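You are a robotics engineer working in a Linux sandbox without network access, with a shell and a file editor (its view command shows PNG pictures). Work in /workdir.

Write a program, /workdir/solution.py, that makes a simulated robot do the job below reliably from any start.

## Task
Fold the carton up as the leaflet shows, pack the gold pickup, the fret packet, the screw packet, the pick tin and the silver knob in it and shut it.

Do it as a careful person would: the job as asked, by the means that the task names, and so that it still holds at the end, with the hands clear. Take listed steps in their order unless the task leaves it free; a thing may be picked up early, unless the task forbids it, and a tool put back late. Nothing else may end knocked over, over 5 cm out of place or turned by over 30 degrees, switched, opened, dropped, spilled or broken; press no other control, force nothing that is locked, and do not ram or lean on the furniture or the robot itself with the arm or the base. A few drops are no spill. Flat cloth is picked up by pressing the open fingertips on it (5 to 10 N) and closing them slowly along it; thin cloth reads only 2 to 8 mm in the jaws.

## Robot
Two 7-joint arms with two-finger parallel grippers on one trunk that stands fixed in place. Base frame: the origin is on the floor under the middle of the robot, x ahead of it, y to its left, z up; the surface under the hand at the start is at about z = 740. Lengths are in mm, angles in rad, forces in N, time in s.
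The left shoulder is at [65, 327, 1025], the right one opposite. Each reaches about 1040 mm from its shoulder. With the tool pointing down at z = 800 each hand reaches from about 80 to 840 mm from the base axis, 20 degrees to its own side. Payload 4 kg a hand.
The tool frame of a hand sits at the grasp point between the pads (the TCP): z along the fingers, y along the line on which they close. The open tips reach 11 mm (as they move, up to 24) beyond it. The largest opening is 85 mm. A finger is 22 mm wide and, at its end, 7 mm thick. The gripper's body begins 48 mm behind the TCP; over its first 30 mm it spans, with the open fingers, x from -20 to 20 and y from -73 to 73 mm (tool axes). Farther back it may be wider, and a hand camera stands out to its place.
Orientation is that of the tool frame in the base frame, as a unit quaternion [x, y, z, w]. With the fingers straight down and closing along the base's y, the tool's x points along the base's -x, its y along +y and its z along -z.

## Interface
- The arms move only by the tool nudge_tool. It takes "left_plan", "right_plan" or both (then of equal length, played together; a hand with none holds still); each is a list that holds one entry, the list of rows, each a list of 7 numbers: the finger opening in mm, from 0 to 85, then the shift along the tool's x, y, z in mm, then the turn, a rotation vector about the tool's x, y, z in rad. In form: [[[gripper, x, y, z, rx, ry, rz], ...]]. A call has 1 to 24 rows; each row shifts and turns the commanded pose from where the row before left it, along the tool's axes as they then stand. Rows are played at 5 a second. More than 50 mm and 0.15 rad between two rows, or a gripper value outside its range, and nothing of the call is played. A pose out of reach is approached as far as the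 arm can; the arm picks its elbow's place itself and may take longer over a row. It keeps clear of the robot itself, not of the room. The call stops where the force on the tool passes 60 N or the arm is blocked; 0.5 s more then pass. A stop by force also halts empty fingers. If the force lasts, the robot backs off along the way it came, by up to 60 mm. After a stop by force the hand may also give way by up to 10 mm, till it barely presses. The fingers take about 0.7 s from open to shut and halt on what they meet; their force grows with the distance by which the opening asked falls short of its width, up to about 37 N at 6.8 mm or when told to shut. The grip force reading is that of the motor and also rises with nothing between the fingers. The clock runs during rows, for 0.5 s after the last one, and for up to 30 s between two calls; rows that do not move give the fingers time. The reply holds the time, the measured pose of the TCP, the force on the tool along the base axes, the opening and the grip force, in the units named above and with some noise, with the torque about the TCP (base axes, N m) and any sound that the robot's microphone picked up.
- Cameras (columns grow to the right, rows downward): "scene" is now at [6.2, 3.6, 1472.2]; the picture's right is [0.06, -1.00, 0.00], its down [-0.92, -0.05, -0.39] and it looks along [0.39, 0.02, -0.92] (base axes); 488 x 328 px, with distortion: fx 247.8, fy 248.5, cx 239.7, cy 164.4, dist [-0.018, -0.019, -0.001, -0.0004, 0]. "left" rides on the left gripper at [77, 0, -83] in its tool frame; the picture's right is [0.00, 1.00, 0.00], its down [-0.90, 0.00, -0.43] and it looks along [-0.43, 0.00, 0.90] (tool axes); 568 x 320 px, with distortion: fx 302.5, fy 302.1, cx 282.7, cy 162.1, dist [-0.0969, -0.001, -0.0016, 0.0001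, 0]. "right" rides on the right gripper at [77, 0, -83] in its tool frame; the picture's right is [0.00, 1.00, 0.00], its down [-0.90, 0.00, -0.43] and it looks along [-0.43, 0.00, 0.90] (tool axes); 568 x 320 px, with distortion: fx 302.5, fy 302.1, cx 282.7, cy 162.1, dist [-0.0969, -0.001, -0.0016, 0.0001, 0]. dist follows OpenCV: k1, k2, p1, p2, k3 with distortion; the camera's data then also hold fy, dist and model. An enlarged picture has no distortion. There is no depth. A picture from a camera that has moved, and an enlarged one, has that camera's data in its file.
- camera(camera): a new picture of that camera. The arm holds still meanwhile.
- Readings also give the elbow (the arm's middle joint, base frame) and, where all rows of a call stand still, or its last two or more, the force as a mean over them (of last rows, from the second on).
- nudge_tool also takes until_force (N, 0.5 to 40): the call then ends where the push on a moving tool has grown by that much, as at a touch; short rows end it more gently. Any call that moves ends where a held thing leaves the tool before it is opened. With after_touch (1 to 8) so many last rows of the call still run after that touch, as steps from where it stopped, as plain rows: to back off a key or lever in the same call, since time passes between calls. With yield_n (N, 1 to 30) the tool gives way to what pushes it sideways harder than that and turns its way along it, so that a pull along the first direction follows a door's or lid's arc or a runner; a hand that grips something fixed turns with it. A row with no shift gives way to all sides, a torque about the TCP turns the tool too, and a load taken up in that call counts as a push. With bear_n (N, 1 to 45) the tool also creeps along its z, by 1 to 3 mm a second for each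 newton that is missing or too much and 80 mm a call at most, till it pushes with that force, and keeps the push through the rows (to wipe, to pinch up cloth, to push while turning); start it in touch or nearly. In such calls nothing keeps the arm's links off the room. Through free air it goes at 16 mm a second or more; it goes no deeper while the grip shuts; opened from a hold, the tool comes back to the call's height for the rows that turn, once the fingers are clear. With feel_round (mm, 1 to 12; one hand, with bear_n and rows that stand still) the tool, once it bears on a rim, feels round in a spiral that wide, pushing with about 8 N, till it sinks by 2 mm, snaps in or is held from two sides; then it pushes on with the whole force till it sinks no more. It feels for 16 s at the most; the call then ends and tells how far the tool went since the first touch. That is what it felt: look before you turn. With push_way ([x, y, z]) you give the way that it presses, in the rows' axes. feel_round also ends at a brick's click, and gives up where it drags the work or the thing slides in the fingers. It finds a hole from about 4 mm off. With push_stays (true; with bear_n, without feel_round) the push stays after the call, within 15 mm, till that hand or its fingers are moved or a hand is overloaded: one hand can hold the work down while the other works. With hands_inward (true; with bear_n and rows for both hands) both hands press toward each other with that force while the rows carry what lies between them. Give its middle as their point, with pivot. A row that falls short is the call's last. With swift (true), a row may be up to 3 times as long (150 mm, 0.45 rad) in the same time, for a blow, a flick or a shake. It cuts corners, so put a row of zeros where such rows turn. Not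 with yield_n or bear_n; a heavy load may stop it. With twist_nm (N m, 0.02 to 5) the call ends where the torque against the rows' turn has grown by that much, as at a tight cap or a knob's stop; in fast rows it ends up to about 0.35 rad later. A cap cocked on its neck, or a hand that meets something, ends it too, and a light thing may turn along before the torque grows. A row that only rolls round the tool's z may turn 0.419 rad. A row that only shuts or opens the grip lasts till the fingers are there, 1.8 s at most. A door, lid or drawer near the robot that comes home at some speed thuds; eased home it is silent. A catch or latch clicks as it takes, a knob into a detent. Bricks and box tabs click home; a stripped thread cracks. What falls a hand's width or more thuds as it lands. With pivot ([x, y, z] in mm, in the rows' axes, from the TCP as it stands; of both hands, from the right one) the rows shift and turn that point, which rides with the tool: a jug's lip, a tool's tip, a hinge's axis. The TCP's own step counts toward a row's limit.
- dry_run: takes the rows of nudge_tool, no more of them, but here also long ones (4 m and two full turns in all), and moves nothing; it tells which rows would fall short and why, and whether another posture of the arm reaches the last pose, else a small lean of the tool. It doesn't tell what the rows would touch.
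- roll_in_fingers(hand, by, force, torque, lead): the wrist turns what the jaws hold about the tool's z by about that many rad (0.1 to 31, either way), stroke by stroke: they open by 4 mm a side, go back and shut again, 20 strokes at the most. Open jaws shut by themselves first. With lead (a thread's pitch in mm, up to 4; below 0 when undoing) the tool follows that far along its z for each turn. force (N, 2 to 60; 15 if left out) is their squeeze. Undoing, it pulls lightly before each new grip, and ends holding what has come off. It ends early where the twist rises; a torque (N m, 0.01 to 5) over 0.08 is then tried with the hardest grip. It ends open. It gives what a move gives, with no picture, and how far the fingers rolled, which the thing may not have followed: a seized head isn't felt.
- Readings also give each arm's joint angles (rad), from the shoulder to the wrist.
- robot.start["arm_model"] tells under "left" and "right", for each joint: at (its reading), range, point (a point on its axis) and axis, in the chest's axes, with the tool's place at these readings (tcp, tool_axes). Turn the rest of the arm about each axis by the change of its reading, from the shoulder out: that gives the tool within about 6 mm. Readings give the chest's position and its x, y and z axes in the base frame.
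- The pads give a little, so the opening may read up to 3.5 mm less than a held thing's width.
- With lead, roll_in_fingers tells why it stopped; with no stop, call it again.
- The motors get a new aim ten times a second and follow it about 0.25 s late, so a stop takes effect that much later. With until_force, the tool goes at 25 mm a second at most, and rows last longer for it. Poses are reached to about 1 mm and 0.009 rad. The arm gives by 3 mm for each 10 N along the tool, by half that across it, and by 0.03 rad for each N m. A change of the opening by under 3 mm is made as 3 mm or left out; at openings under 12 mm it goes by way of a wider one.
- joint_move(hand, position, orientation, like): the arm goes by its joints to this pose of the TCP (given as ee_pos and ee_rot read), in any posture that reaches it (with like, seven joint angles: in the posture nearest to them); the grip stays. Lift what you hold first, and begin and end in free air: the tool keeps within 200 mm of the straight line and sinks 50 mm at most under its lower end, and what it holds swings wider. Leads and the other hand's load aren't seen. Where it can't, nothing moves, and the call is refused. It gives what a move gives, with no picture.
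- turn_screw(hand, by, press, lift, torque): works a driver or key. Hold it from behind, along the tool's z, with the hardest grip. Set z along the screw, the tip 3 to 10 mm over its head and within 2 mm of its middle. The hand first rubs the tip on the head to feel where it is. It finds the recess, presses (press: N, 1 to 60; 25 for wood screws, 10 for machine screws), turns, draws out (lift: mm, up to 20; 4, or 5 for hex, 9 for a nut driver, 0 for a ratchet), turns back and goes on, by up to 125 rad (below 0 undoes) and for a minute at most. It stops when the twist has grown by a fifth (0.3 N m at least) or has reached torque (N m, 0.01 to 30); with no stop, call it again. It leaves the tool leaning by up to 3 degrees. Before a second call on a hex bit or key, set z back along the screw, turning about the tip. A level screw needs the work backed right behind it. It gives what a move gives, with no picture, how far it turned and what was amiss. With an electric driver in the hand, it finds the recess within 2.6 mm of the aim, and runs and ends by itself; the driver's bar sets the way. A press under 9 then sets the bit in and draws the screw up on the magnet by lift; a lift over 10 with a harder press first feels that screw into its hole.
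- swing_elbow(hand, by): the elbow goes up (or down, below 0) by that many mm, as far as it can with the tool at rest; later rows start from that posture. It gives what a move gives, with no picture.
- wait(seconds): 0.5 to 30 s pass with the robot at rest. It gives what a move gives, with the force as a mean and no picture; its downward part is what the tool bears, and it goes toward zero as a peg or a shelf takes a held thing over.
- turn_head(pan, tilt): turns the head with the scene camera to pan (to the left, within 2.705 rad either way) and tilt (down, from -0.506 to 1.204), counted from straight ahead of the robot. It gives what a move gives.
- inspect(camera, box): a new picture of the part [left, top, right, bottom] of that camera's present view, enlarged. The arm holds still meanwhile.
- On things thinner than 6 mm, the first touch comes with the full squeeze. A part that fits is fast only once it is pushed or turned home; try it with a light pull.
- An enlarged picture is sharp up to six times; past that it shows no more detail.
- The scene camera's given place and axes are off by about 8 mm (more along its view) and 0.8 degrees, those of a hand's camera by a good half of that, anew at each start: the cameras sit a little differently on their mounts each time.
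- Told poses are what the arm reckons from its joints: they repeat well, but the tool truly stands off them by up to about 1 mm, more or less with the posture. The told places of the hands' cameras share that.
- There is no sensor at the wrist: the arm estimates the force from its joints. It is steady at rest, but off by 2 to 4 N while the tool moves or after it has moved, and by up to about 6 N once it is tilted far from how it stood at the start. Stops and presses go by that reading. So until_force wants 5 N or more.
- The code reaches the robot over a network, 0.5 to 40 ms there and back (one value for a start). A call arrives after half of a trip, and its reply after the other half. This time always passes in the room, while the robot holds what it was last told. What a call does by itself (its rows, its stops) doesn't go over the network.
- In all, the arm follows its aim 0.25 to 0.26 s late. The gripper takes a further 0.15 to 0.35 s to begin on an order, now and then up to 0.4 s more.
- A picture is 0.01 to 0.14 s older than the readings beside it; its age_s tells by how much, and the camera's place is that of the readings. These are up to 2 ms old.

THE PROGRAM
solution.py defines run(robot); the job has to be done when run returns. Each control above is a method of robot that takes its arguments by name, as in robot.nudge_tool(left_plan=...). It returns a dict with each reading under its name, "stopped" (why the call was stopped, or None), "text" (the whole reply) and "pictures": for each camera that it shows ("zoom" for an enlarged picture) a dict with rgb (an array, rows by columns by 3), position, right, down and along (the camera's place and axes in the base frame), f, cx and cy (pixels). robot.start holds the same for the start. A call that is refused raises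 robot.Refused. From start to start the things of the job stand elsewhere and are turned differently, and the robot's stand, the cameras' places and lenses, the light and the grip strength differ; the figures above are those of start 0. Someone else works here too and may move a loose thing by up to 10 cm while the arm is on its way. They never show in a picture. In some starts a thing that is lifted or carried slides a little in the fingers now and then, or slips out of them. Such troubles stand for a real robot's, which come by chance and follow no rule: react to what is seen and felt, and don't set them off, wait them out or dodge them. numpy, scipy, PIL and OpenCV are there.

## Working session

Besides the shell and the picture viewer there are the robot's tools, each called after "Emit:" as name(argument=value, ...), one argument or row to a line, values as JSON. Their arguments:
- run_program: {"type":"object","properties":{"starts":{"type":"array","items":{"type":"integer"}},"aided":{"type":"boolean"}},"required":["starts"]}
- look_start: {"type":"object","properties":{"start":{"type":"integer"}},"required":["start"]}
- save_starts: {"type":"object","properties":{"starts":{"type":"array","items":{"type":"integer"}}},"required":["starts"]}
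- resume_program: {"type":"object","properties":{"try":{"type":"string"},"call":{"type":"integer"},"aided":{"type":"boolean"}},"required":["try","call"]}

Start 0 reads:
t: 0.0
left_ee_pos: [430.2, 331.1, 1079.0]
left_ee_rot: [0.002, 1.0, 0.0, 0.001]
left_ft_force: [0.0, 0.0, 0.0]
left_torque: [0.0, 0.0, 0.0]
left_gripper_width: 85.1
left_grip_force: 0.0
left_joint angles: [2.128, -0.705, 1.333, 1.623, 0.688, 1.682, 2.374]
left_elbow: [210.1, 552.3, 1349.1]
right_ee_pos: [453.8, -73.7, 1051.6]
right_ee_rot: [0.0, 1.0, 0.0, 0.0]
right_ft_force: [0.0, 0.0, 0.0]
right_torque: [0.0, 0.0, 0.0]
right_gripper_width: 85.1
right_grip_force: 0.1
right_joint angles: [0.393, 0.408, -0.281, 1.342, 0.112, 1.407, 2.471]
right_elbow: [215.1, -272.0, 1412.1]
chest position: [-0.1, -0.1, 1024.9]
chest axes: [[1.0, 0.0004, 0.0], [-0.0004, 1.0, 0.0], [0.0, 0.0, 1.0]]
head pan, tilt: [0.059, 1.169]
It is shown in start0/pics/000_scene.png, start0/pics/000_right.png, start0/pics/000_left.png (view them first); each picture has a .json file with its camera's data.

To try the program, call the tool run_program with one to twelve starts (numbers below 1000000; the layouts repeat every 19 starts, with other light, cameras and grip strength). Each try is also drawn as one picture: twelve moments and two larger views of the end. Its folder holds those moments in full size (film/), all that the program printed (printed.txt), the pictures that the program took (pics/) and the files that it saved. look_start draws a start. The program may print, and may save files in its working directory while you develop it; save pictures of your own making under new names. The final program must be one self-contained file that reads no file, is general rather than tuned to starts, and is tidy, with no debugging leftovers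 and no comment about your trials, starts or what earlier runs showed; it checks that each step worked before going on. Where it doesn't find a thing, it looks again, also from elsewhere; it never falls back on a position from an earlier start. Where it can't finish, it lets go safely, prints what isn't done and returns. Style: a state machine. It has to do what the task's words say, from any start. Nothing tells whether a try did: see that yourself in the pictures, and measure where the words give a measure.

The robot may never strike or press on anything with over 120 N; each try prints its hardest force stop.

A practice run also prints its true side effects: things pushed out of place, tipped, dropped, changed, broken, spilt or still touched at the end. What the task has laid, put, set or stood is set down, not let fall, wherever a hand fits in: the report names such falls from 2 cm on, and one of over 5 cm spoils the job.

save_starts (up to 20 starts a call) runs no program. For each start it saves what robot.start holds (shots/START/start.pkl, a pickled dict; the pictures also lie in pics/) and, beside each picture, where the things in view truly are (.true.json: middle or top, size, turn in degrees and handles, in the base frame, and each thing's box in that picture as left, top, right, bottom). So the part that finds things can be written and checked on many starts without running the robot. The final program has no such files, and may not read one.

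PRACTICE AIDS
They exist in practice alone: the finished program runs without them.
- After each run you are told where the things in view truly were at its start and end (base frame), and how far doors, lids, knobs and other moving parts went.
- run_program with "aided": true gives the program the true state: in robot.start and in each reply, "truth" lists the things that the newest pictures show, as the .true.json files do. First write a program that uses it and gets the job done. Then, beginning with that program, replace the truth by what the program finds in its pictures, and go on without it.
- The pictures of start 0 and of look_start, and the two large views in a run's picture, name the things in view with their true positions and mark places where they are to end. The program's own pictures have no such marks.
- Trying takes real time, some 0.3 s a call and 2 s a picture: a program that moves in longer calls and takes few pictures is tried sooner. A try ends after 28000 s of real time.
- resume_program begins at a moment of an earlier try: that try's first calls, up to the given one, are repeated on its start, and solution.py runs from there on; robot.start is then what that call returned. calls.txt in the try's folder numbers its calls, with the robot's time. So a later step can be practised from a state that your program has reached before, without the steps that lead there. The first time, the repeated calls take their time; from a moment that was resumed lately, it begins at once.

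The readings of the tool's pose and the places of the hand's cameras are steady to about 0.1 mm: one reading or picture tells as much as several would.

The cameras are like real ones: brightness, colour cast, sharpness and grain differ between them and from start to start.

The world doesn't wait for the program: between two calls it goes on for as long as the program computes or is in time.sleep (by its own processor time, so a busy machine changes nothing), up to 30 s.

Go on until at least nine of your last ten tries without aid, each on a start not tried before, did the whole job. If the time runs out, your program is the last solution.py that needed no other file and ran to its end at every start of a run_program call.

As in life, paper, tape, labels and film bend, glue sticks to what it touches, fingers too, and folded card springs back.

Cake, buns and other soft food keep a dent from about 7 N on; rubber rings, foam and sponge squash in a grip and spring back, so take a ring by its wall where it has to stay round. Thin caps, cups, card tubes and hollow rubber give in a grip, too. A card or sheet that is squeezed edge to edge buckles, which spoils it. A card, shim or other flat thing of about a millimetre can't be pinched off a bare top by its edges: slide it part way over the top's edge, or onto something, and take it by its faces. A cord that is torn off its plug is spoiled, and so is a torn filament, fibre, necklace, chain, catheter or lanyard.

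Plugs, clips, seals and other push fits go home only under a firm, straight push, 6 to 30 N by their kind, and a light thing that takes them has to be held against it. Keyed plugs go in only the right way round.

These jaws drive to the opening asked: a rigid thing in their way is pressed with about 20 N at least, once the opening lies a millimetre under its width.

```bash
cd /workdir; ls -laR . | head -50; cat start0/pics/*.json; nproc; free -g; python3 -V; pip list 2>/dev/null
```

```text
.:
total 16
drwxr-xr-x  4 agent agent 4096 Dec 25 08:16 .
drwxr-xr-x 22 root  root  4096 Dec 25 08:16 ..
drwxr-xr-x  2 agent agent 4096 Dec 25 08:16 pics
drwxr-xr-x  3 agent agent 4096 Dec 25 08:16 start0

./pics:
total 8
drwxr-xr-x 2 agent agent 4096 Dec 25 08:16 .
drwxr-xr-x 4 agent agent 4096 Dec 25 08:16 ..

./start0:
total 12
drwxr-xr-x 3 agent agent 4096 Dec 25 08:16 .
drwxr-xr-x 4 agent agent 4096 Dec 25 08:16 ..
drwxr-xr-x 2 agent agent 4096 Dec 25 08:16 pics

./start0/pics:
total 756
drwxr-xr-x 2 agent agent   4096 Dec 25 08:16 .
drwxr-xr-x 3 agent agent   4096 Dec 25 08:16 ..
-rw-r--r-- 1 agent agent    271 Jan  1  1970 000_left.json
-rw-r--r-- 1 agent agent 236729 Jan  1  1970 000_left.png
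-rw-r--r-- 1 agent agent    272 Jan  1  1970 000_right.json
-rw-r--r-- 1 agent agent 251666 Jan  1  1970 000_right.png
-rw-r--r-- 1 agent agent    270 Jan  1  1970 000_scene.json
-rw-r--r-- 1 agent agent 259355 Jan  1  1970 000_scene.png
{"position": [353.5, 331.4, 1162.0], "right": [0.0027, 1.0, 0.0001], "down": [0.9019, -0.0025, 0.4319], "along": [0.4319, -0.001, -0.9019], "f": 302.5, "cx": 282.7, "cy": 162.1, "fy": 302.1, "dist": [-0.0969, -0.001, -0.0016, 0.0001, 0], "model": "radial", "age_s": 0.08}{"position": [377.1, -73.6, 1134.0], "right": [-0.0011, 1.0, -0.0009], "down": [0.9023, 0.0015, 0.431], "along": [0.431, -0.0003, -0.9023], "f": 302.5, "cx": 282.7, "cy": 162.1, "fy": 302.1, "dist": [-0.0969, -0.001, -0.0016, 0.0001, 0], "model": "radial", "age_s": 0.089}{"position": [6.2, 3.6, 1472.2], "right": [0.0593, -0.9982, 0.0], "down": [-0.9187, -0.0546, -0.3912], "along": [0.3905, 0.0232, -0.9203], "f": 247.8, "cx": 239.7, "cy": 164.4, "fy": 248.5, "dist": [-0.018, -0.019, -0.001, -0.0004, 0], "model": "radial", "age_s": 0.076}2
               total        used        free      shared  buff/cache   available
Mem:               3           0           3           0           0           3
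Swap:              0           0           0
Python 3.13.15
```

View /workdir/start0/pics/000_scene.png

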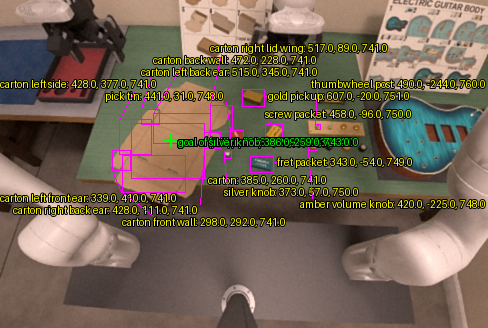

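View /workdir/start0/pics/000_right.png

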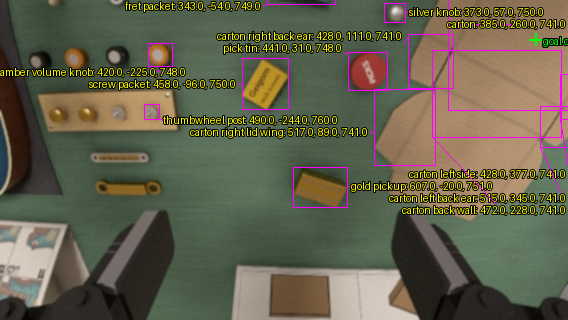

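View /workdir/start0/pics/000_left.png

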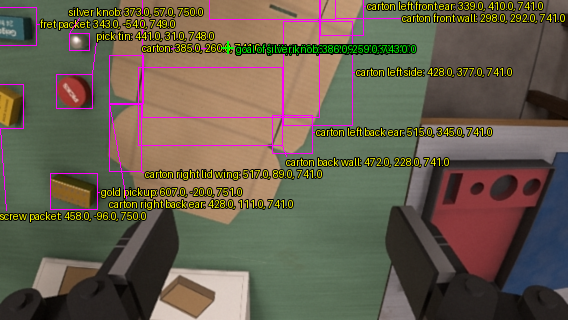

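Emit:
save_starts(
  starts=[0,1,2,3,4,5,6,7,8,9,10,11,12,13,14,15,16,17,18],
)

```text
shots/0: start.pkl, pics/000_scene.true.json, pics/000_right.true.json, pics/000_left.true.json
shots/1: start.pkl, pics/000_scene.true.json, pics/000_right.true.json, pics/000_left.true.json
shots/2: start.pkl, pics/000_scene.true.json, pics/000_right.true.json, pics/000_left.true.json
shots/3: start.pkl, pics/000_scene.true.json, pics/000_right.true.json, pics/000_left.true.json
shots/4: start.pkl, pics/000_scene.true.json, pics/000_right.true.json, pics/000_left.true.json
shots/5: start.pkl, pics/000_scene.true.json, pics/000_right.true.json, pics/000_left.true.json
shots/6: start.pkl, pics/000_scene.true.json, pics/000_right.true.json, pics/000_left.true.json
shots/7: start.pkl, pics/000_scene.true.json, pics/000_right.true.json, pics/000_left.true.json
shots/8: start.pkl, pics/000_scene.true.json, pics/000_right.true.json, pics/000_left.true.json
shots/9: start.pkl, pics/000_scene.true.json, pics/000_right.true.json, pics/000_left.true.json
shots/10: start.pkl, pics/000_scene.true.json, pics/000_right.true.json, pics/000_left.true.json
shots/11: start.pkl, pics/000_scene.true.json, pics/000_right.true.json, pics/000_left.true.json
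shots/12: start.pkl, pics/000_scene.true.json, pics/000_right.true.json, pics/000_left.true.json
shots/13: start.pkl, pics/000_scene.true.json, pics/000_right.true.json, pics/000_left.true.json
shots/14: start.pkl, pics/000_scene.true.json, pics/000_right.true.json, pics/000_left.true.json
shots/15: start.pkl, pics/000_scene.true.json, pics/000_right.true.json, pics/000_left.true.json
shots/16: start.pkl, pics/000_scene.true.json, pics/000_right.true.json, pics/000_left.true.json
shots/17: start.pkl, pics/000_scene.true.json, pics/000_right.true.json, pics/000_left.true.json
shots/18: start.pkl, pics/000_scene.true.json, pics/000_right.true.json, pics/000_left.true.json
```

```bash
cd /workdir; ls -R shots | head -30; cat shots/0/pics/*scene.true.json; python3 -c "
import numpy, scipy, cv2, PIL; print(numpy.__version__, scipy.__version__, cv2.__version__, PIL.__version__)
import matplotlib"
```

```text
shots:
0
1
10
11
12
13
14
15
16
17
18
2
3
4
5
6
7
8
9

shots/0:
pics
start.pkl

shots/0/pics:
000_left.json
000_left.png
000_left.true.json
000_right.json
{"time_s": 0.0, "things": [{"name": "carton", "centre": [385.0, 260.0, 741.0], "size": [203.0, 138.0, 3.0], "yaw": -110.0, "tilt": 0, "foot_top_z": [740.0, 743.0], "box": [131, 123, 204, 178]}, {"name": "gold pickup", "centre": [607.0, -20.0, 751.0], "size": [37.0, 69.0, 23.0], "yaw": 160.0, "tilt": 0, "foot_top_z": [740.0, 763.0], "box": [242, 89, 264, 106]}, {"name": "carton inside", "top": [386.0, 259.0, 743.0], "size": [176.0, 101.0], "yaw": -110.0}, {"name": "fret packet", "centre": [343.0, -54.0, 749.0], "size": [70.0, 30.0, 18.0], "yaw": -101.0, "tilt": 0, "foot_top_z": [740.0, 758.0], "box": [250, 156, 273, 172]}, {"name": "screw packet", "centre": [458.0, -96.0, 750.0], "size": [50.0, 36.0, 20.0], "yaw": 148.0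, "tilt": 0, "foot_top_z": [740.0, 760.0], "box": [265, 124, 282, 143]}, {"name": "pick tin", "centre": [441.0, 31.0, 748.0], "size": [44.0, 44.0, 17.0], "yaw": -151.0, "tilt": 0, "foot_top_z": [740.0, 757.0], "box": [230, 130, 243, 144]}, {"name": "silver knob", "centre": [373.0, 57.0, 750.0], "size": [19.0, 19.0, 20.0], "yaw": -70.0, "tilt": 0, "foot_top_z": [740.0, 760.0], "box": [224, 151, 231, 158]}, {"name": "carton left side", "centre": [428.0, 377.0, 741.0], "moves": "turns", "axis": [0.94, -0.35, 0.0], "pivot": [420.0, 355.0, 741.0], "now": 0.0, "shut_open": [90.0, 0.0], "box": [119, 119, 151, 154]}, {"name": "amber volume knob", "centre": [420.0, -225.0, 748.0], "size": [25.0, 25.0, 16.0], "yaw": -90.0, "tilt": 0, "foot_top_z": [740.0, 755.0], "box": [308, 142, 317, 150]}, {"name": "thumbwheel post", "centre": [490.0, -244.0, 760.0], "size": [17.0, 17.0, 30.0], "yaw": -90.0, "tilt": 0, "foot_top_z": [745.0, 775.0], "box": [315, 124, 320, 129]}, {"name": "carton left back ear", "centre": [515.0, 345.0, 741.0], "handles": [[530.0, 329.0, 741.0]], "moves": "turns", "axis": [-0.35, -0.94, 0.0], "pivot": [490.0, 355.0, 741.0], "now": 0.0, "shut_open": [90.0, 0.0], "box": [141, 109, 159, 124]}, {"name": "carton back wall", "centre": [472.0, 228.0, 741.0], "moves": "turns", "axis": [-0.35, -0.94, 0.0], "pivot": [450.0, 236.0, 741.0], "now": -0.0, "shut_open": [90.0, 0.0], "box": [153, 113, 210, 143]}, {"name": "carton right lid wing", "centre": [517.0, 89.0, 741.0], "handles": [[523.0, 73.0, 741.0]], "moves": "turns", "axis": [-0.94, 0.35, 0.0], "pivot": [521.0, 107.0, 741.0], "now": 0.0, "shut_open": [90.0, 0.0], "box": [210, 105, 232, 131]}, {"name": "carton left front ear", "centre": [339.0, 410.0, 741.0], "handles": [[314.0, 409.0, 741.0]], "moves": "turns", "axis":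 [0.35, 0.94, 0.0], "pivot": [367.0, 401.0, 741.0], "now": -0.0, "shut_open": [90.0, 0.0], "box": [112, 150, 130, 170]}, {"name": "carton right back ear", "centre": [428.0, 111.0, 741.0], "handles": [[448.0, 108.0, 741.0]], "moves": "turns", "axis": [-0.35, -0.94, 0.0], "pivot": [403.0, 119.0, 741.0], "now": 0.0, "shut_open": [90.0, 0.0], "box": [204, 132, 220, 148]}, {"name": "carton front wall", "centre": [298.0, 292.0, 741.0], "moves": "turns", "axis": [0.35, 0.94, 0.0], "pivot": [320.0, 284.0, 741.0], "now": -0.0, "shut_open": [90.0, 0.0], "box": [122, 155, 185, 192]}]}2.3.5 1.16.1 4.12.0 12.3.0Traceback (most recent call last):
  File "<string>", line 3, in <module>
    import matplotlib
ModuleNotFoundError: No module named 'matplotlib'
```

```bash
cd /workdir; mkdir -p tmp; python3 - <<'E'
import pickle, json, numpy as np
from PIL import Image
s=pickle.load(open('shots/0/start.pkl','rb'))
for k,v in s.items():
    if k=='pictures':
        for c,p in v.items(): print(c,{a:(b if a!='rgb' else b.shape) for a,b in p.items()})
    else: print(k,v)
ims=[Image.open(f'shots/{i}/pics/000_scene.png') for i in range(19)]
for j,(a,b) in enumerate([(0,9),(9,19)]):
    W=Image.new('RGB',(488*3,328*((b-a+2)//3)))
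    for i in range(a,b): W.paste(ims[i],((i-a)%3*488,(i-a)//3*328))
    W.save(f'tmp/all{j}.png')
ims[0].resize((488*3,328*3),Image.LANCZOS).save('tmp/s0.png')
E
```

```text
stopped None
text t: 0.0
left_ee_pos: [430.2, 331.1, 1079.0]
left_ee_rot: [0.002, 1.0, 0.0, 0.001]
left_ft_force: [0.0, 0.0, 0.0]
left_torque: [0.0, 0.0, 0.0]
left_gripper_width: 85.1
left_grip_force: 0.0
left_joint angles: [2.128, -0.705, 1.333, 1.623, 0.688, 1.682, 2.374]
left_elbow: [210.1, 552.3, 1349.1]
right_ee_pos: [453.8, -73.7, 1051.6]
right_ee_rot: [0.0, 1.0, 0.0, 0.0]
right_ft_force: [0.0, 0.0, 0.0]
right_torque: [0.0, 0.0, 0.0]
right_gripper_width: 85.1
right_grip_force: 0.1
right_joint angles: [0.393, 0.408, -0.281, 1.342, 0.112, 1.407, 2.471]
right_elbow: [215.1, -272.0, 1412.1]
chest position: [-0.1, -0.1, 1024.9]
chest axes: [[1.0, 0.0004, 0.0], [-0.0004, 1.0, 0.0], [0.0, 0.0, 1.0]]
head pan, tilt: [0.059, 1.169]
t 0.0
left_ee_pos [430.2, 331.1, 1079.0]
left_ee_rot [0.002, 1.0, 0.0, 0.001]
left_ft_force [0.0, 0.0, 0.0]
left_torque [0.0, 0.0, 0.0]
left_gripper_width 85.1
left_grip_force 0.0
left_joint angles [2.128, -0.705, 1.333, 1.623, 0.688, 1.682, 2.374]
left_elbow [210.1, 552.3, 1349.1]
right_ee_pos [453.8, -73.7, 1051.6]
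right_ee_rot [0.0, 1.0, 0.0, 0.0]
right_ft_force [0.0, 0.0, 0.0]
right_torque [0.0, 0.0, 0.0]
right_gripper_width 85.1
right_grip_force 0.1
right_joint angles [0.393, 0.408, -0.281, 1.342, 0.112, 1.407, 2.471]
right_elbow [215.1, -272.0, 1412.1]
chest position [-0.1, -0.1, 1024.9]
chest axes [[1.0, 0.0004, 0.0], [-0.0004, 1.0, 0.0], [0.0, 0.0, 1.0]]
head pan, tilt [0.059, 1.169]
scene {'position': array([   6.2,    3.6, 1472.2]), 'right': array([ 0.0593, -0.9982,  0.    ]), 'down': array([-0.9187, -0.0546, -0.3912]), 'along': array([ 0.3905,  0.0232, -0.9203]), 'f': 247.8, 'cx': 239.7, 'cy': 164.4, 'fy': 248.5, 'dist': array([-0.018 , -0.019 , -0.001 , -0.0004,  0.    ]), 'model': 'radial', 'age_s': 0.076, 'rgb': (328, 488, 3)}
right {'position': array([ 377.1,  -73.6, 1134. ]), 'right': array([-1.1e-03,  1.0e+00, -9.0e-04]), 'down': array([0.9023, 0.0015, 0.431 ]), 'along': array([ 4.310e-01, -3.000e-04, -9.023e-01]), 'f': 302.5, 'cx': 282.7, 'cy': 162.1, 'fy': 302.1, 'dist': array([-0.0969, -0.001 , -0.0016,  0.0001,  0.    ]), 'model': 'radial', 'age_s': 0.089, 'rgb': (320, 568, 3)}
left {'position': array([ 353.5,  331.4, 1162. ]), 'right': array([2.7e-03, 1.0e+00, 1.0e-04]), 'down': array([ 0.9019, -0.0025,  0.4319]), 'along': array([ 0.4319, -0.001 , -0.9019]), 'f': 302.5, 'cx': 282.7, 'cy': 162.1, 'fy': 302.1, 'dist': array([-0.0969, -0.001 , -0.0016,  0.0001,  0.    ]), 'model': 'radial', 'age_s': 0.08, 'rgb': (320, 568, 3)}
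arm_model {'left': {'at': [2.12703, -0.70529, 1.33326, 1.62368, 0.68801, 1.6825, 2.37295], 'range': [[-3.05433, 3.05433], [-2.19911, 2.19911], [-3.05433, 3.05433], [0.03491, 2.53073], [-3.05433, 3.05433], [-2.04204, 2.04204], [-3.05433, 3.05433]], 'point': [[60.0, 330.0, -128.4], [64.6, 327.2, 0.0], [142.0, 439.6, 160.2], [210.2, 552.2, 324.4], [354.8, 404.5, 351.8], [430.1, 330.9, 363.7], [430.2, 330.9, 196.2]], 'axis': [[0.0, 0.0, -1.0], [0.8493, -0.5279, 0.0], [0.3422, 0.5505, 0.7614], [0.5905, 0.5043, -0.63], [0.7118, -0.6934, 0.1121], [0.6977, 0.7164, 0.0013], [0.0013, 0.0005, -1.0]], 'slides': [False, False, False, False, False, False, False], 'tcp': [430.4, 330.9, 54.2], 'tool_axes': [[-1.0, 0.0036, -0.0013], [0.0036, 1.0, 0.0005], [0.0013, 0.0005, -1.0]]}, 'right': {'at': [0.39322, 0.40841, -0.28082, 1.34181, 0.11205, 1.40674, 2.47139], 'range': [[-3.05433, 3.05433], [-2.19911, 2.19911], [-3.05433, 3.05433], [0.03491, 2.53073], [-3.05433, 3.05433], [-2.04204, 2.04204], [-3.05433, 3.05433]], 'point': [[60.0, -330.0, -128.4], [62.1, -335.0, 0.0], [141.7, -308.8, 193.1], [215.0, -271.8, 386.9], [372.3, -139.0, 353.5], [454.1, -73.9, 336.2], [454.0, -73.8, 168.8]], 'axis': [[0.0, 0.0, 1.0], [-0.3832, 0.9237, 0.0], [-0.3669, -0.1522, -0.9177], [-0.6031, 0.79, 0.1101], [-0.7731, -0.6129, 0.1633], [-0.6213, 0.7836, -0.0002], [-0.0001, 0.0002, 1.0]], 'slides': [False, False, False, False, False, False, False], 'tcp': [454.0, -73.8, 26.7], 'tool_axes': [[-1.0, -0.0002, -0.0001], [-0.0002, 1.0, -0.0002], [0.0001, -0.0002, -1.0]]}}
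```

View /workdir/tmp/s0.png

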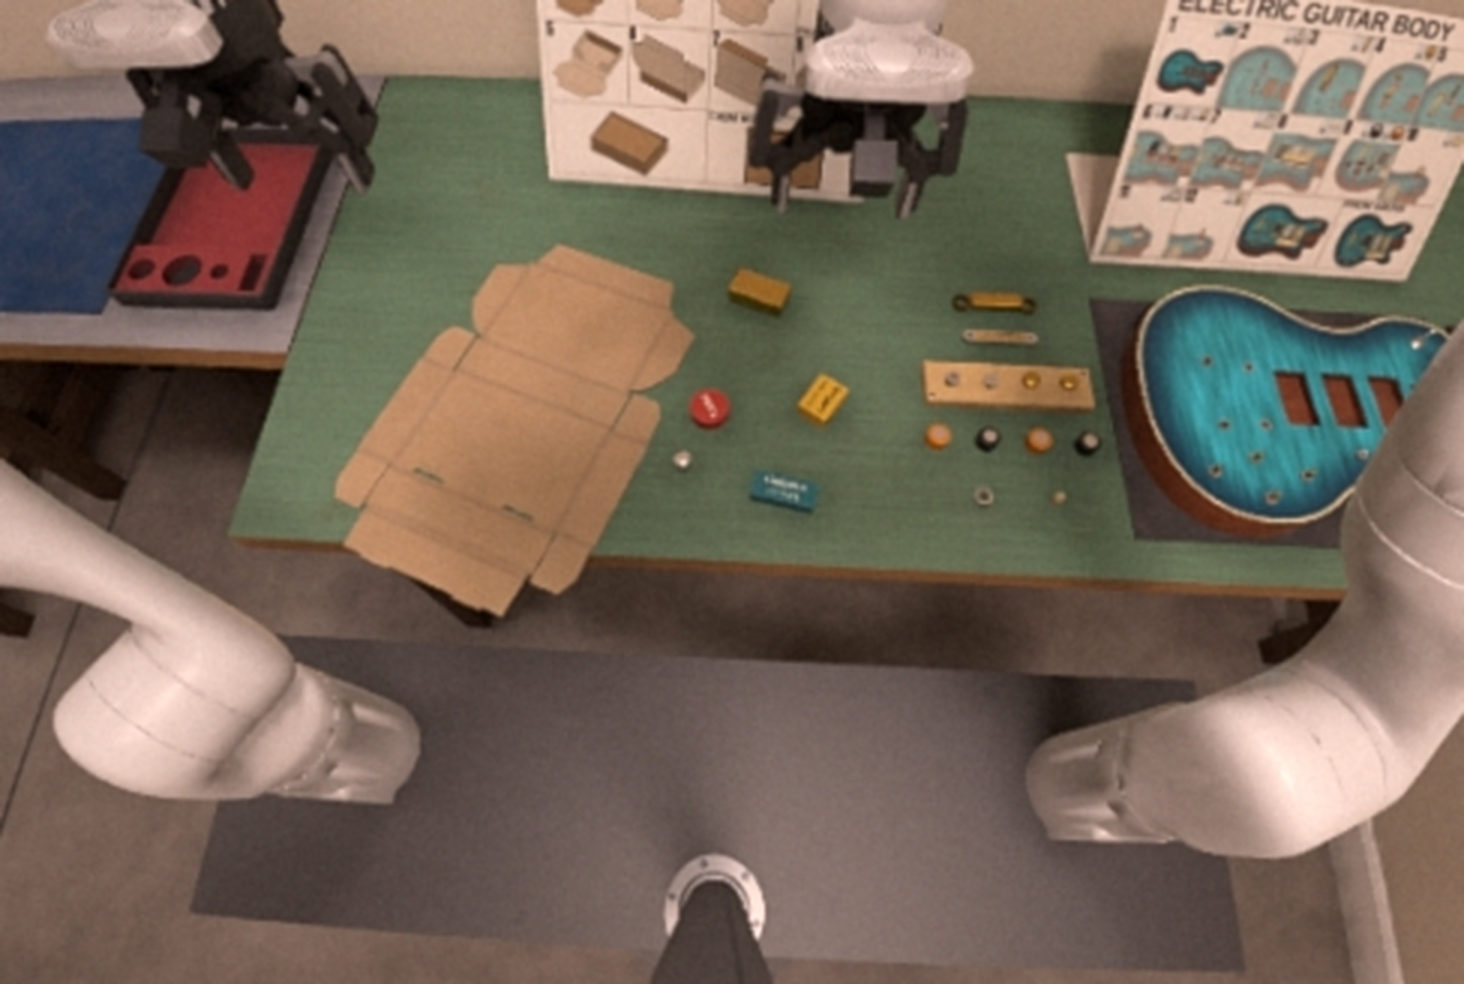

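View /workdir/tmp/all0.png

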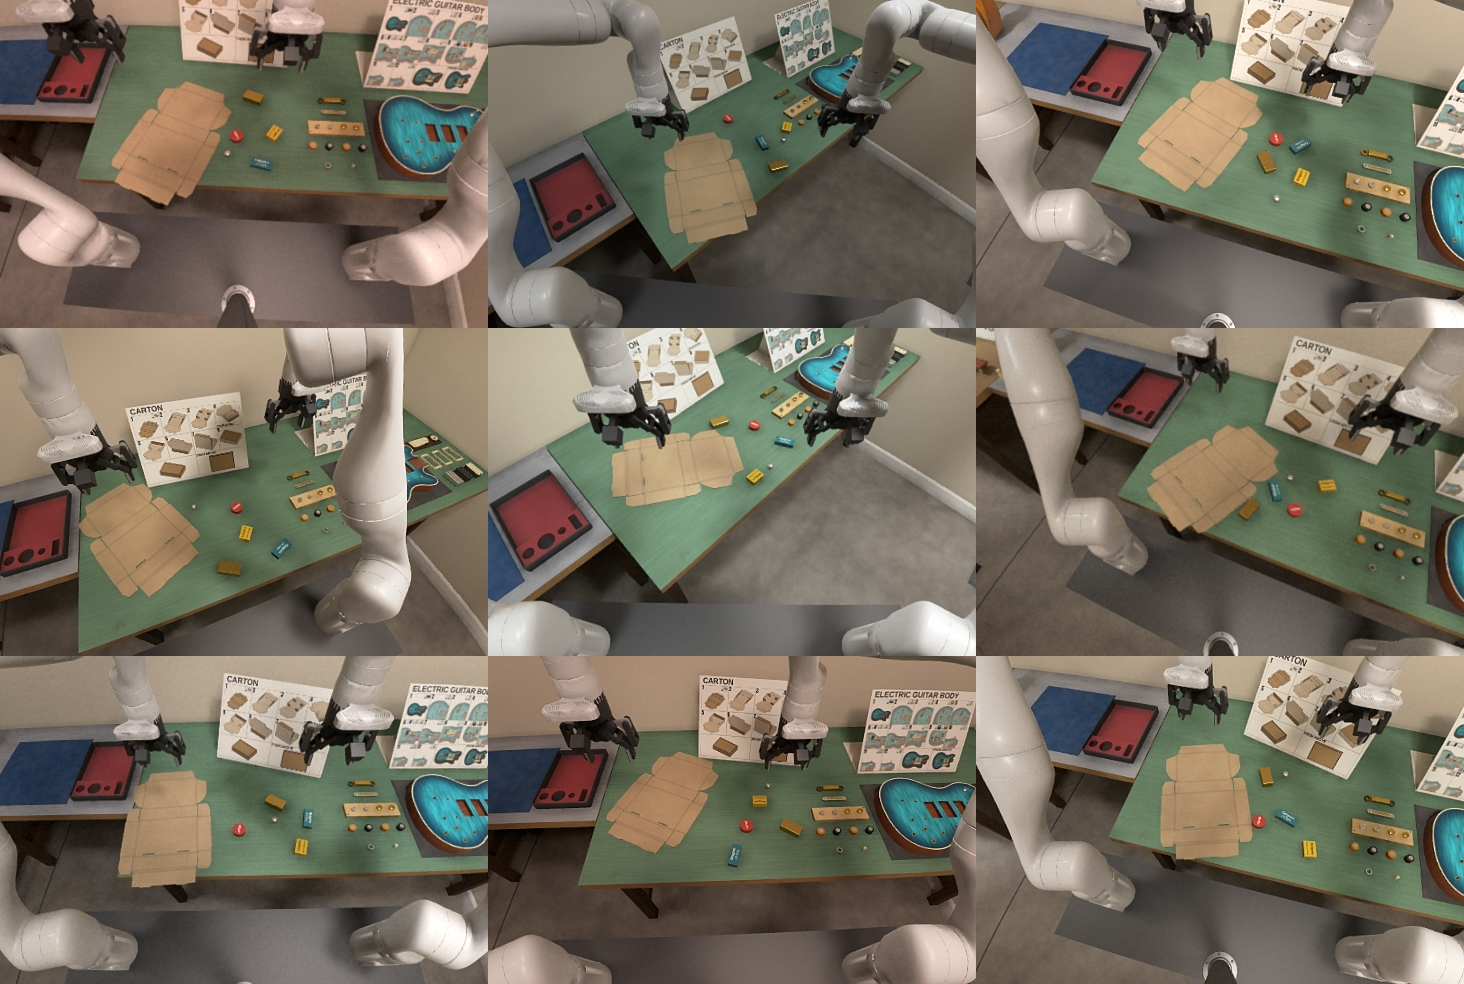

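View /workdir/tmp/all1.png

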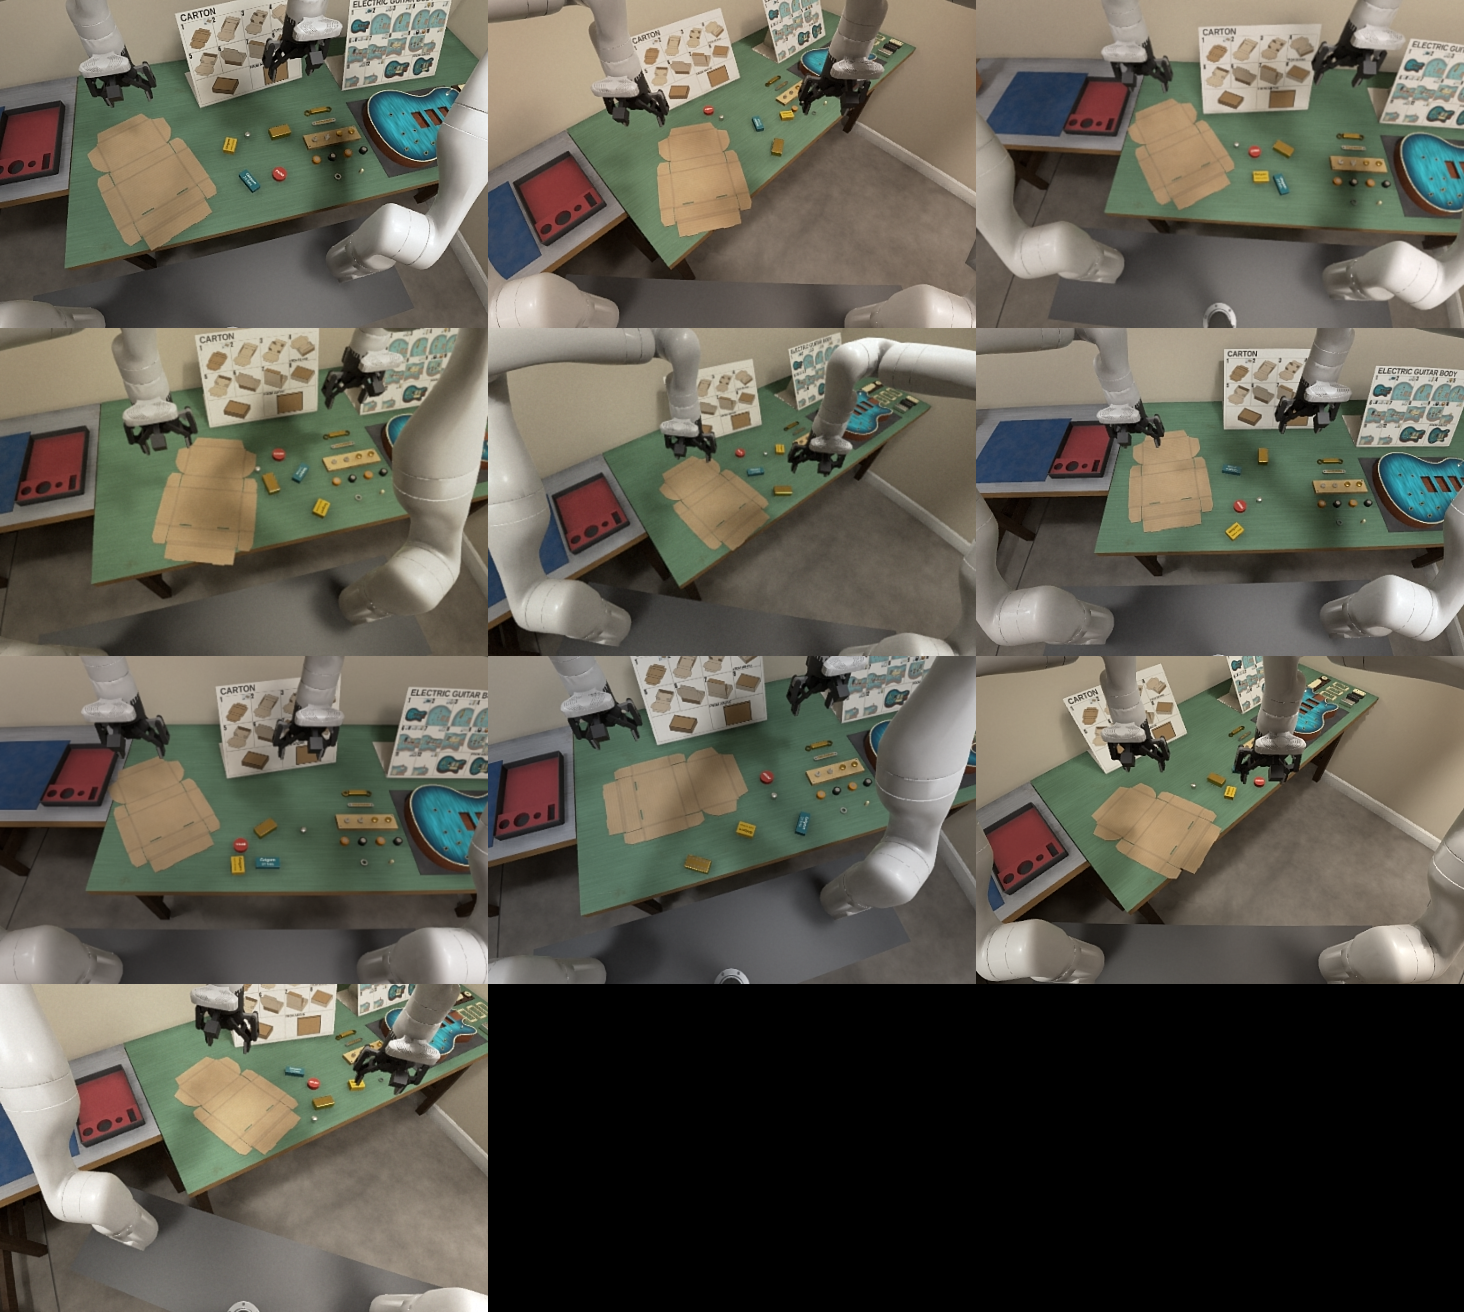

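```bash
cd /workdir; cat > solution.py <<'E'
import numpy as np
def run(robot):
    r = robot.turn_head(pan=-0.1, tilt=0.8)
    r = robot.camera(camera="scene")
    print(r["text"])
    for t in robot.start.get("truth", []): print(t)
E
python3 - <<'E'
import json,glob
for i in range(19):
    th={}
    for f in glob.glob(f'/workdir/shots/{i}/pics/*.true.json'):
        for t in json.load(open(f))['things']: th[t['name']]=t
    print(i, [(n,th[n].get('centre'),th[n].get('yaw'),th[n].get('size')) for n in ['carton'] if n in th], sorted(n for n in th if not n.startswith('carton') and n not in ('gold pickup','fret packet','screw packet','pick tin','silver knob')))
    print('    ',[(n[:4],th[n].get('centre'),th[n].get('yaw'),th[n].get('size')) for n in ('gold pickup','fret packet','screw packet','pick tin','silver knob') if n in th])
names=set()
for f in glob.glob(f'/workdir/shots/*/pics/*.true.json'):
    for t in json.load(open(f))['things']: names.add(t['name'])
print(sorted(names))
E
```

```text
0 [('carton', [385.0, 260.0, 741.0], -110.0, [203.0, 138.0, 3.0])] ['amber volume knob', 'thumbwheel post']
     [('gold', [607.0, -20.0, 751.0], 160.0, [37.0, 69.0, 23.0]), ('fret', [343.0, -54.0, 749.0], -101.0, [70.0, 30.0, 18.0]), ('scre', [458.0, -96.0, 750.0], 148.0, [50.0, 36.0, 20.0]), ('pick', [441.0, 31.0, 748.0], -151.0, [44.0, 44.0, 17.0]), ('silv', [373.0, 57.0, 750.0], -70.0, [19.0, 19.0, 20.0])]
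1 [('carton', [463.0, 108.0, 741.0], -71.0, [203.0, 138.0, 3.0])] []
     [('gold', [594.0, -141.0, 751.0], -159.0, [37.0, 69.0, 23.0]), ('fret', [710.0, -81.0, 749.0], -155.0, [70.0, 30.0, 18.0]), ('scre', [805.0, -185.0, 750.0], -13.0, [50.0, 36.0, 20.0]), ('pick', [838.0, 70.0, 748.0], 38.0, [44.0, 44.0, 17.0]), ('silv', [731.0, -167.0, 750.0], 85.0, [19.0, 19.0, 20.0])]
2 [('carton', [456.0, 233.0, 741.0], -109.0, [203.0, 138.0, 3.0])] ['amber volume knob', 'gold tailpiece', 'saddle bridge', 'thumbwheel post']
     [('gold', [430.0, -17.0, 751.0], 126.0, [37.0, 69.0, 23.0]), ('fret', [524.0, -113.0, 749.0], 138.0, [70.0, 30.0, 18.0]), ('scre', [408.0, -131.0, 750.0], -11.0, [50.0, 36.0, 20.0]), ('pick', [524.0, -31.0, 748.0], -155.0, [44.0, 44.0, 17.0]), ('silv', [319.0, -71.0, 750.0], 30.0, [19.0, 19.0, 20.0])]
3 [('carton', [487.0, 126.0, 741.0], -64.0, [203.0, 138.0, 3.0])] ['amber volume knob', 'gold tailpiece', 'knurled gold stud', 'saddle bridge', 'thumbwheel post']
     [('gold', [289.0, -108.0, 751.0], -29.0, [37.0, 69.0, 23.0]), ('fret', [292.0, -292.0, 749.0], 114.0, [70.0, 30.0, 18.0]), ('scre', [385.0, -201.0, 750.0], -35.0, [50.0, 36.0, 20.0]), ('pick', [497.0, -210.0, 748.0], 114.0, [44.0, 44.0, 17.0]), ('silv', [556.0, -63.0, 750.0], -17.0, [19.0, 19.0, 20.0])]
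4 [('carton', [620.0, 238.0, 741.0], -166.0, [203.0, 138.0, 3.0])] []
     [('gold', [837.0, 38.0, 751.0], 25.0, [37.0, 69.0, 23.0]), ('fret', [737.0, -211.0, 749.0], -107.0, [70.0, 30.0, 18.0]), ('scre', [570.0, -92.0, 750.0], 135.0, [50.0, 36.0, 20.0]), ('pick', [823.0, -101.0, 748.0], -120.0, [44.0, 44.0, 17.0]), ('silv', [619.0, -148.0, 750.0], -55.0, [19.0, 19.0, 20.0])]
5 [('carton', [376.0, 245.0, 741.0], -118.0, [203.0, 138.0, 3.0])] ['amber volume knob', 'thumbwheel post']
     [('gold', [333.0, 66.0, 751.0], -108.0, [37.0, 69.0, 23.0]), ('fret', [429.0, 9.0, 749.0], 30.0, [70.0, 30.0, 18.0]), ('scre', [511.0, -142.0, 750.0], -62.0, [50.0, 36.0, 20.0]), ('pick', [386.0, -67.0, 748.0], 120.0, [44.0, 44.0, 17.0]), ('silv', [494.0, -22.0, 750.0], 71.0, [19.0, 19.0, 20.0])]
6 [('carton', [407.0, 251.0, 741.0], -86.0, [203.0, 138.0, 3.0])] []
     [('gold', [527.0, -123.0, 751.0], -33.0, [37.0, 69.0, 23.0]), ('fret', [459.0, -231.0, 749.0], 167.0, [70.0, 30.0, 18.0]), ('scre', [351.0, -190.0, 750.0], -15.0, [50.0, 36.0, 20.0]), ('pick', [420.0, 7.0, 748.0], 171.0, [44.0, 44.0, 17.0]), ('silv', [456.0, -115.0, 750.0], 79.0, [19.0, 19.0, 20.0])]
7 [('carton', [605.0, 228.0, 741.0], -116.0, [203.0, 138.0, 3.0])] ['amber volume knob', 'black tone knob', 'knurled switch nut', 'thumbwheel post']
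     [('gold', [486.0, -229.0, 751.0], 145.0, [37.0, 69.0, 23.0]), ('fret', [393.0, -34.0, 749.0], -16.0, [70.0, 30.0, 18.0]), ('scre', [605.0, -134.0, 750.0], 88.0, [50.0, 36.0, 20.0]), ('pick', [500.0, -79.0, 748.0], -174.0, [44.0, 44.0, 17.0]), ('silv', [678.0, -175.0, 750.0], 10.0, [19.0, 19.0, 20.0])]
8 [('carton', [388.0, 161.0, 741.0], -72.0, [203.0, 138.0, 3.0])] []
     [('gold', [560.0, -15.0, 751.0], 111.0, [37.0, 69.0, 23.0]), ('fret', [417.0, -107.0, 749.0], -110.0, [70.0, 30.0, 18.0]), ('scre', [324.0, -188.0, 750.0], -170.0, [50.0, 36.0, 20.0]), ('pick', [382.0, -21.0, 748.0], 178.0, [44.0, 44.0, 17.0]), ('silv', [588.0, -81.0, 750.0], 151.0, [19.0, 19.0, 20.0])]
9 [('carton', [400.0, 131.0, 741.0], -69.0, [203.0, 138.0, 3.0])] ['thumbwheel post']
     [('gold', [499.0, -292.0, 751.0], 4.0, [37.0, 69.0, 23.0]), ('fret', [347.0, -146.0, 749.0], -157.0, [70.0, 30.0, 18.0]), ('scre', [484.0, -117.0, 750.0], -26.0, [50.0, 36.0, 20.0]), ('pick', [348.0, -243.0, 748.0], 36.0, [44.0, 44.0, 17.0]), ('silv', [512.0, -184.0, 750.0], -5.0, [19.0, 19.0, 20.0])]
10 [('carton', [468.0, 109.0, 741.0], -75.0, [203.0, 138.0, 3.0])] []
     [('gold', [630.0, -161.0, 751.0], -102.0, [37.0, 69.0, 23.0]), ('fret', [752.0, -92.0, 749.0], 15.0, [70.0, 30.0, 18.0]), ('scre', [800.0, -213.0, 750.0], -80.0, [50.0, 36.0, 20.0]), ('pick', [825.0, 114.0, 748.0], -79.0, [44.0, 44.0, 17.0]), ('silv', [781.0, 58.0, 750.0], 146.0, [19.0, 19.0, 20.0])]
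11 [('carton', [431.0, 157.0, 741.0], -57.0, [203.0, 138.0, 3.0])] []
     [('gold', [485.0, -199.0, 751.0], 147.0, [37.0, 69.0, 23.0]), ('fret', [347.0, -183.0, 749.0], -162.0, [70.0, 30.0, 18.0]), ('scre', [368.0, -115.0, 750.0], -85.0, [50.0, 36.0, 20.0]), ('pick', [469.0, -96.0, 748.0], 103.0, [44.0, 44.0, 17.0]), ('silv', [494.0, -30.0, 750.0], -160.0, [19.0, 19.0, 20.0])]
12 [('carton', [421.0, -4.0, 741.0], -108.0, [203.0, 138.0, 3.0])] ['amber volume knob', 'black tone knob', 'knurled gold stud', 'saddle bridge', 'thumbwheel post']
     [('gold', [458.0, -215.0, 751.0], 95.0, [37.0, 69.0, 23.0]), ('fret', [477.0, -323.0, 749.0], 134.0, [70.0, 30.0, 18.0]), ('scre', [338.0, -339.0, 750.0], 138.0, [50.0, 36.0, 20.0]), ('pick', [567.0, -275.0, 748.0], 76.0, [44.0, 44.0, 17.0]), ('silv', [522.0, -189.0, 750.0], 17.0, [19.0, 19.0, 20.0])]
13 [('carton', [514.0, 103.0, 741.0], -39.0, [203.0, 138.0, 3.0])] []
     [('gold', [610.0, -132.0, 751.0], 9.0, [37.0, 69.0, 23.0]), ('fret', [696.0, -16.0, 749.0], -71.0, [70.0, 30.0, 18.0]), ('scre', [847.0, -117.0, 750.0], -176.0, [50.0, 36.0, 20.0]), ('pick', [799.0, 61.0, 748.0], 49.0, [44.0, 44.0, 17.0]), ('silv', [810.0, -52.0, 750.0], 28.0, [19.0, 19.0, 20.0])]
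14 [('carton', [511.0, 166.0, 741.0], -82.0, [203.0, 138.0, 3.0])] []
     [('gold', [638.0, -194.0, 751.0], -97.0, [37.0, 69.0, 23.0]), ('fret', [576.0, -67.0, 749.0], 77.0, [70.0, 30.0, 18.0]), ('scre', [324.0, -63.0, 750.0], -50.0, [50.0, 36.0, 20.0]), ('pick', [418.0, -87.0, 748.0], 30.0, [44.0, 44.0, 17.0]), ('silv', [441.0, -157.0, 750.0], 164.0, [19.0, 19.0, 20.0])]
15 [('carton', [513.0, 245.0, 742.0], -61.0, [203.0, 138.0, 3.0])] ['amber volume knob', 'thumbwheel post']
     [('gold', [465.0, -81.0, 751.0], 35.0, [37.0, 69.0, 23.0]), ('fret', [347.0, -82.0, 749.0], -91.0, [70.0, 30.0, 18.0]), ('scre', [339.0, 6.0, 750.0], -176.0, [50.0, 36.0, 20.0]), ('pick', [406.0, -3.0, 748.0], 93.0, [44.0, 44.0, 17.0]), ('silv', [459.0, -200.0, 750.0], -52.0, [19.0, 19.0, 20.0])]
16 [('carton', [528.0, 75.0, 741.0], -178.0, [203.0, 138.0, 3.0])] ['amber volume knob', 'knurled gold stud', 'saddle bridge', 'thumbwheel post']
     [('gold', [260.0, 3.0, 751.0], -32.0, [37.0, 69.0, 23.0]), ('fret', [293.0, -329.0, 749.0], 144.0, [70.0, 30.0, 18.0]), ('scre', [322.0, -158.0, 750.0], 55.0, [50.0, 36.0, 20.0]), ('pick', [484.0, -284.0, 748.0], 23.0, [44.0, 44.0, 17.0]), ('silv', [409.0, -280.0, 750.0], -110.0, [19.0, 19.0, 20.0])]
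17 [('carton', [479.0, 164.0, 741.0], -27.0, [203.0, 138.0, 3.0])] []
     [('gold', [715.0, -9.0, 751.0], -31.0, [37.0, 69.0, 23.0]), ('fret', [775.0, -112.0, 749.0], -98.0, [70.0, 30.0, 18.0]), ('scre', [648.0, -63.0, 750.0], -15.0, [50.0, 36.0, 20.0]), ('pick', [708.0, -182.0, 748.0], -91.0, [44.0, 44.0, 17.0]), ('silv', [681.0, 82.0, 750.0], -171.0, [19.0, 19.0, 20.0])]
18 [('carton', [547.0, 183.0, 741.0], -25.0, [203.0, 138.0, 3.0])] []
     [('gold', [644.0, -69.0, 751.0], 32.0, [37.0, 69.0, 23.0]), ('fret', [760.0, 56.0, 749.0], -83.0, [70.0, 30.0, 18.0]), ('scre', [765.0, -172.0, 750.0], -66.0, [50.0, 36.0, 20.0]), ('pick', [722.0, -22.0, 748.0], 94.0, [44.0, 44.0, 17.0]), ('silv', [566.0, -53.0, 750.0], 161.0, [19.0, 19.0, 20.0])]
['amber volume knob', 'black tone knob', 'carton', 'carton back wall', 'carton front wall', 'carton inner wall', 'carton inside', 'carton left back ear', 'carton left front ear', 'carton left lid wing', 'carton left side', 'carton lid', 'carton lid flap', 'carton right back ear', 'carton right front ear', 'carton right lid wing', 'carton right side', 'carton wall top', 'fret packet', 'gold pickup', 'gold tailpiece', 'knurled gold stud', 'knurled switch nut', 'pick tin', 'saddle bridge', 'screw packet', 'silver knob', 'thumbwheel post']
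```

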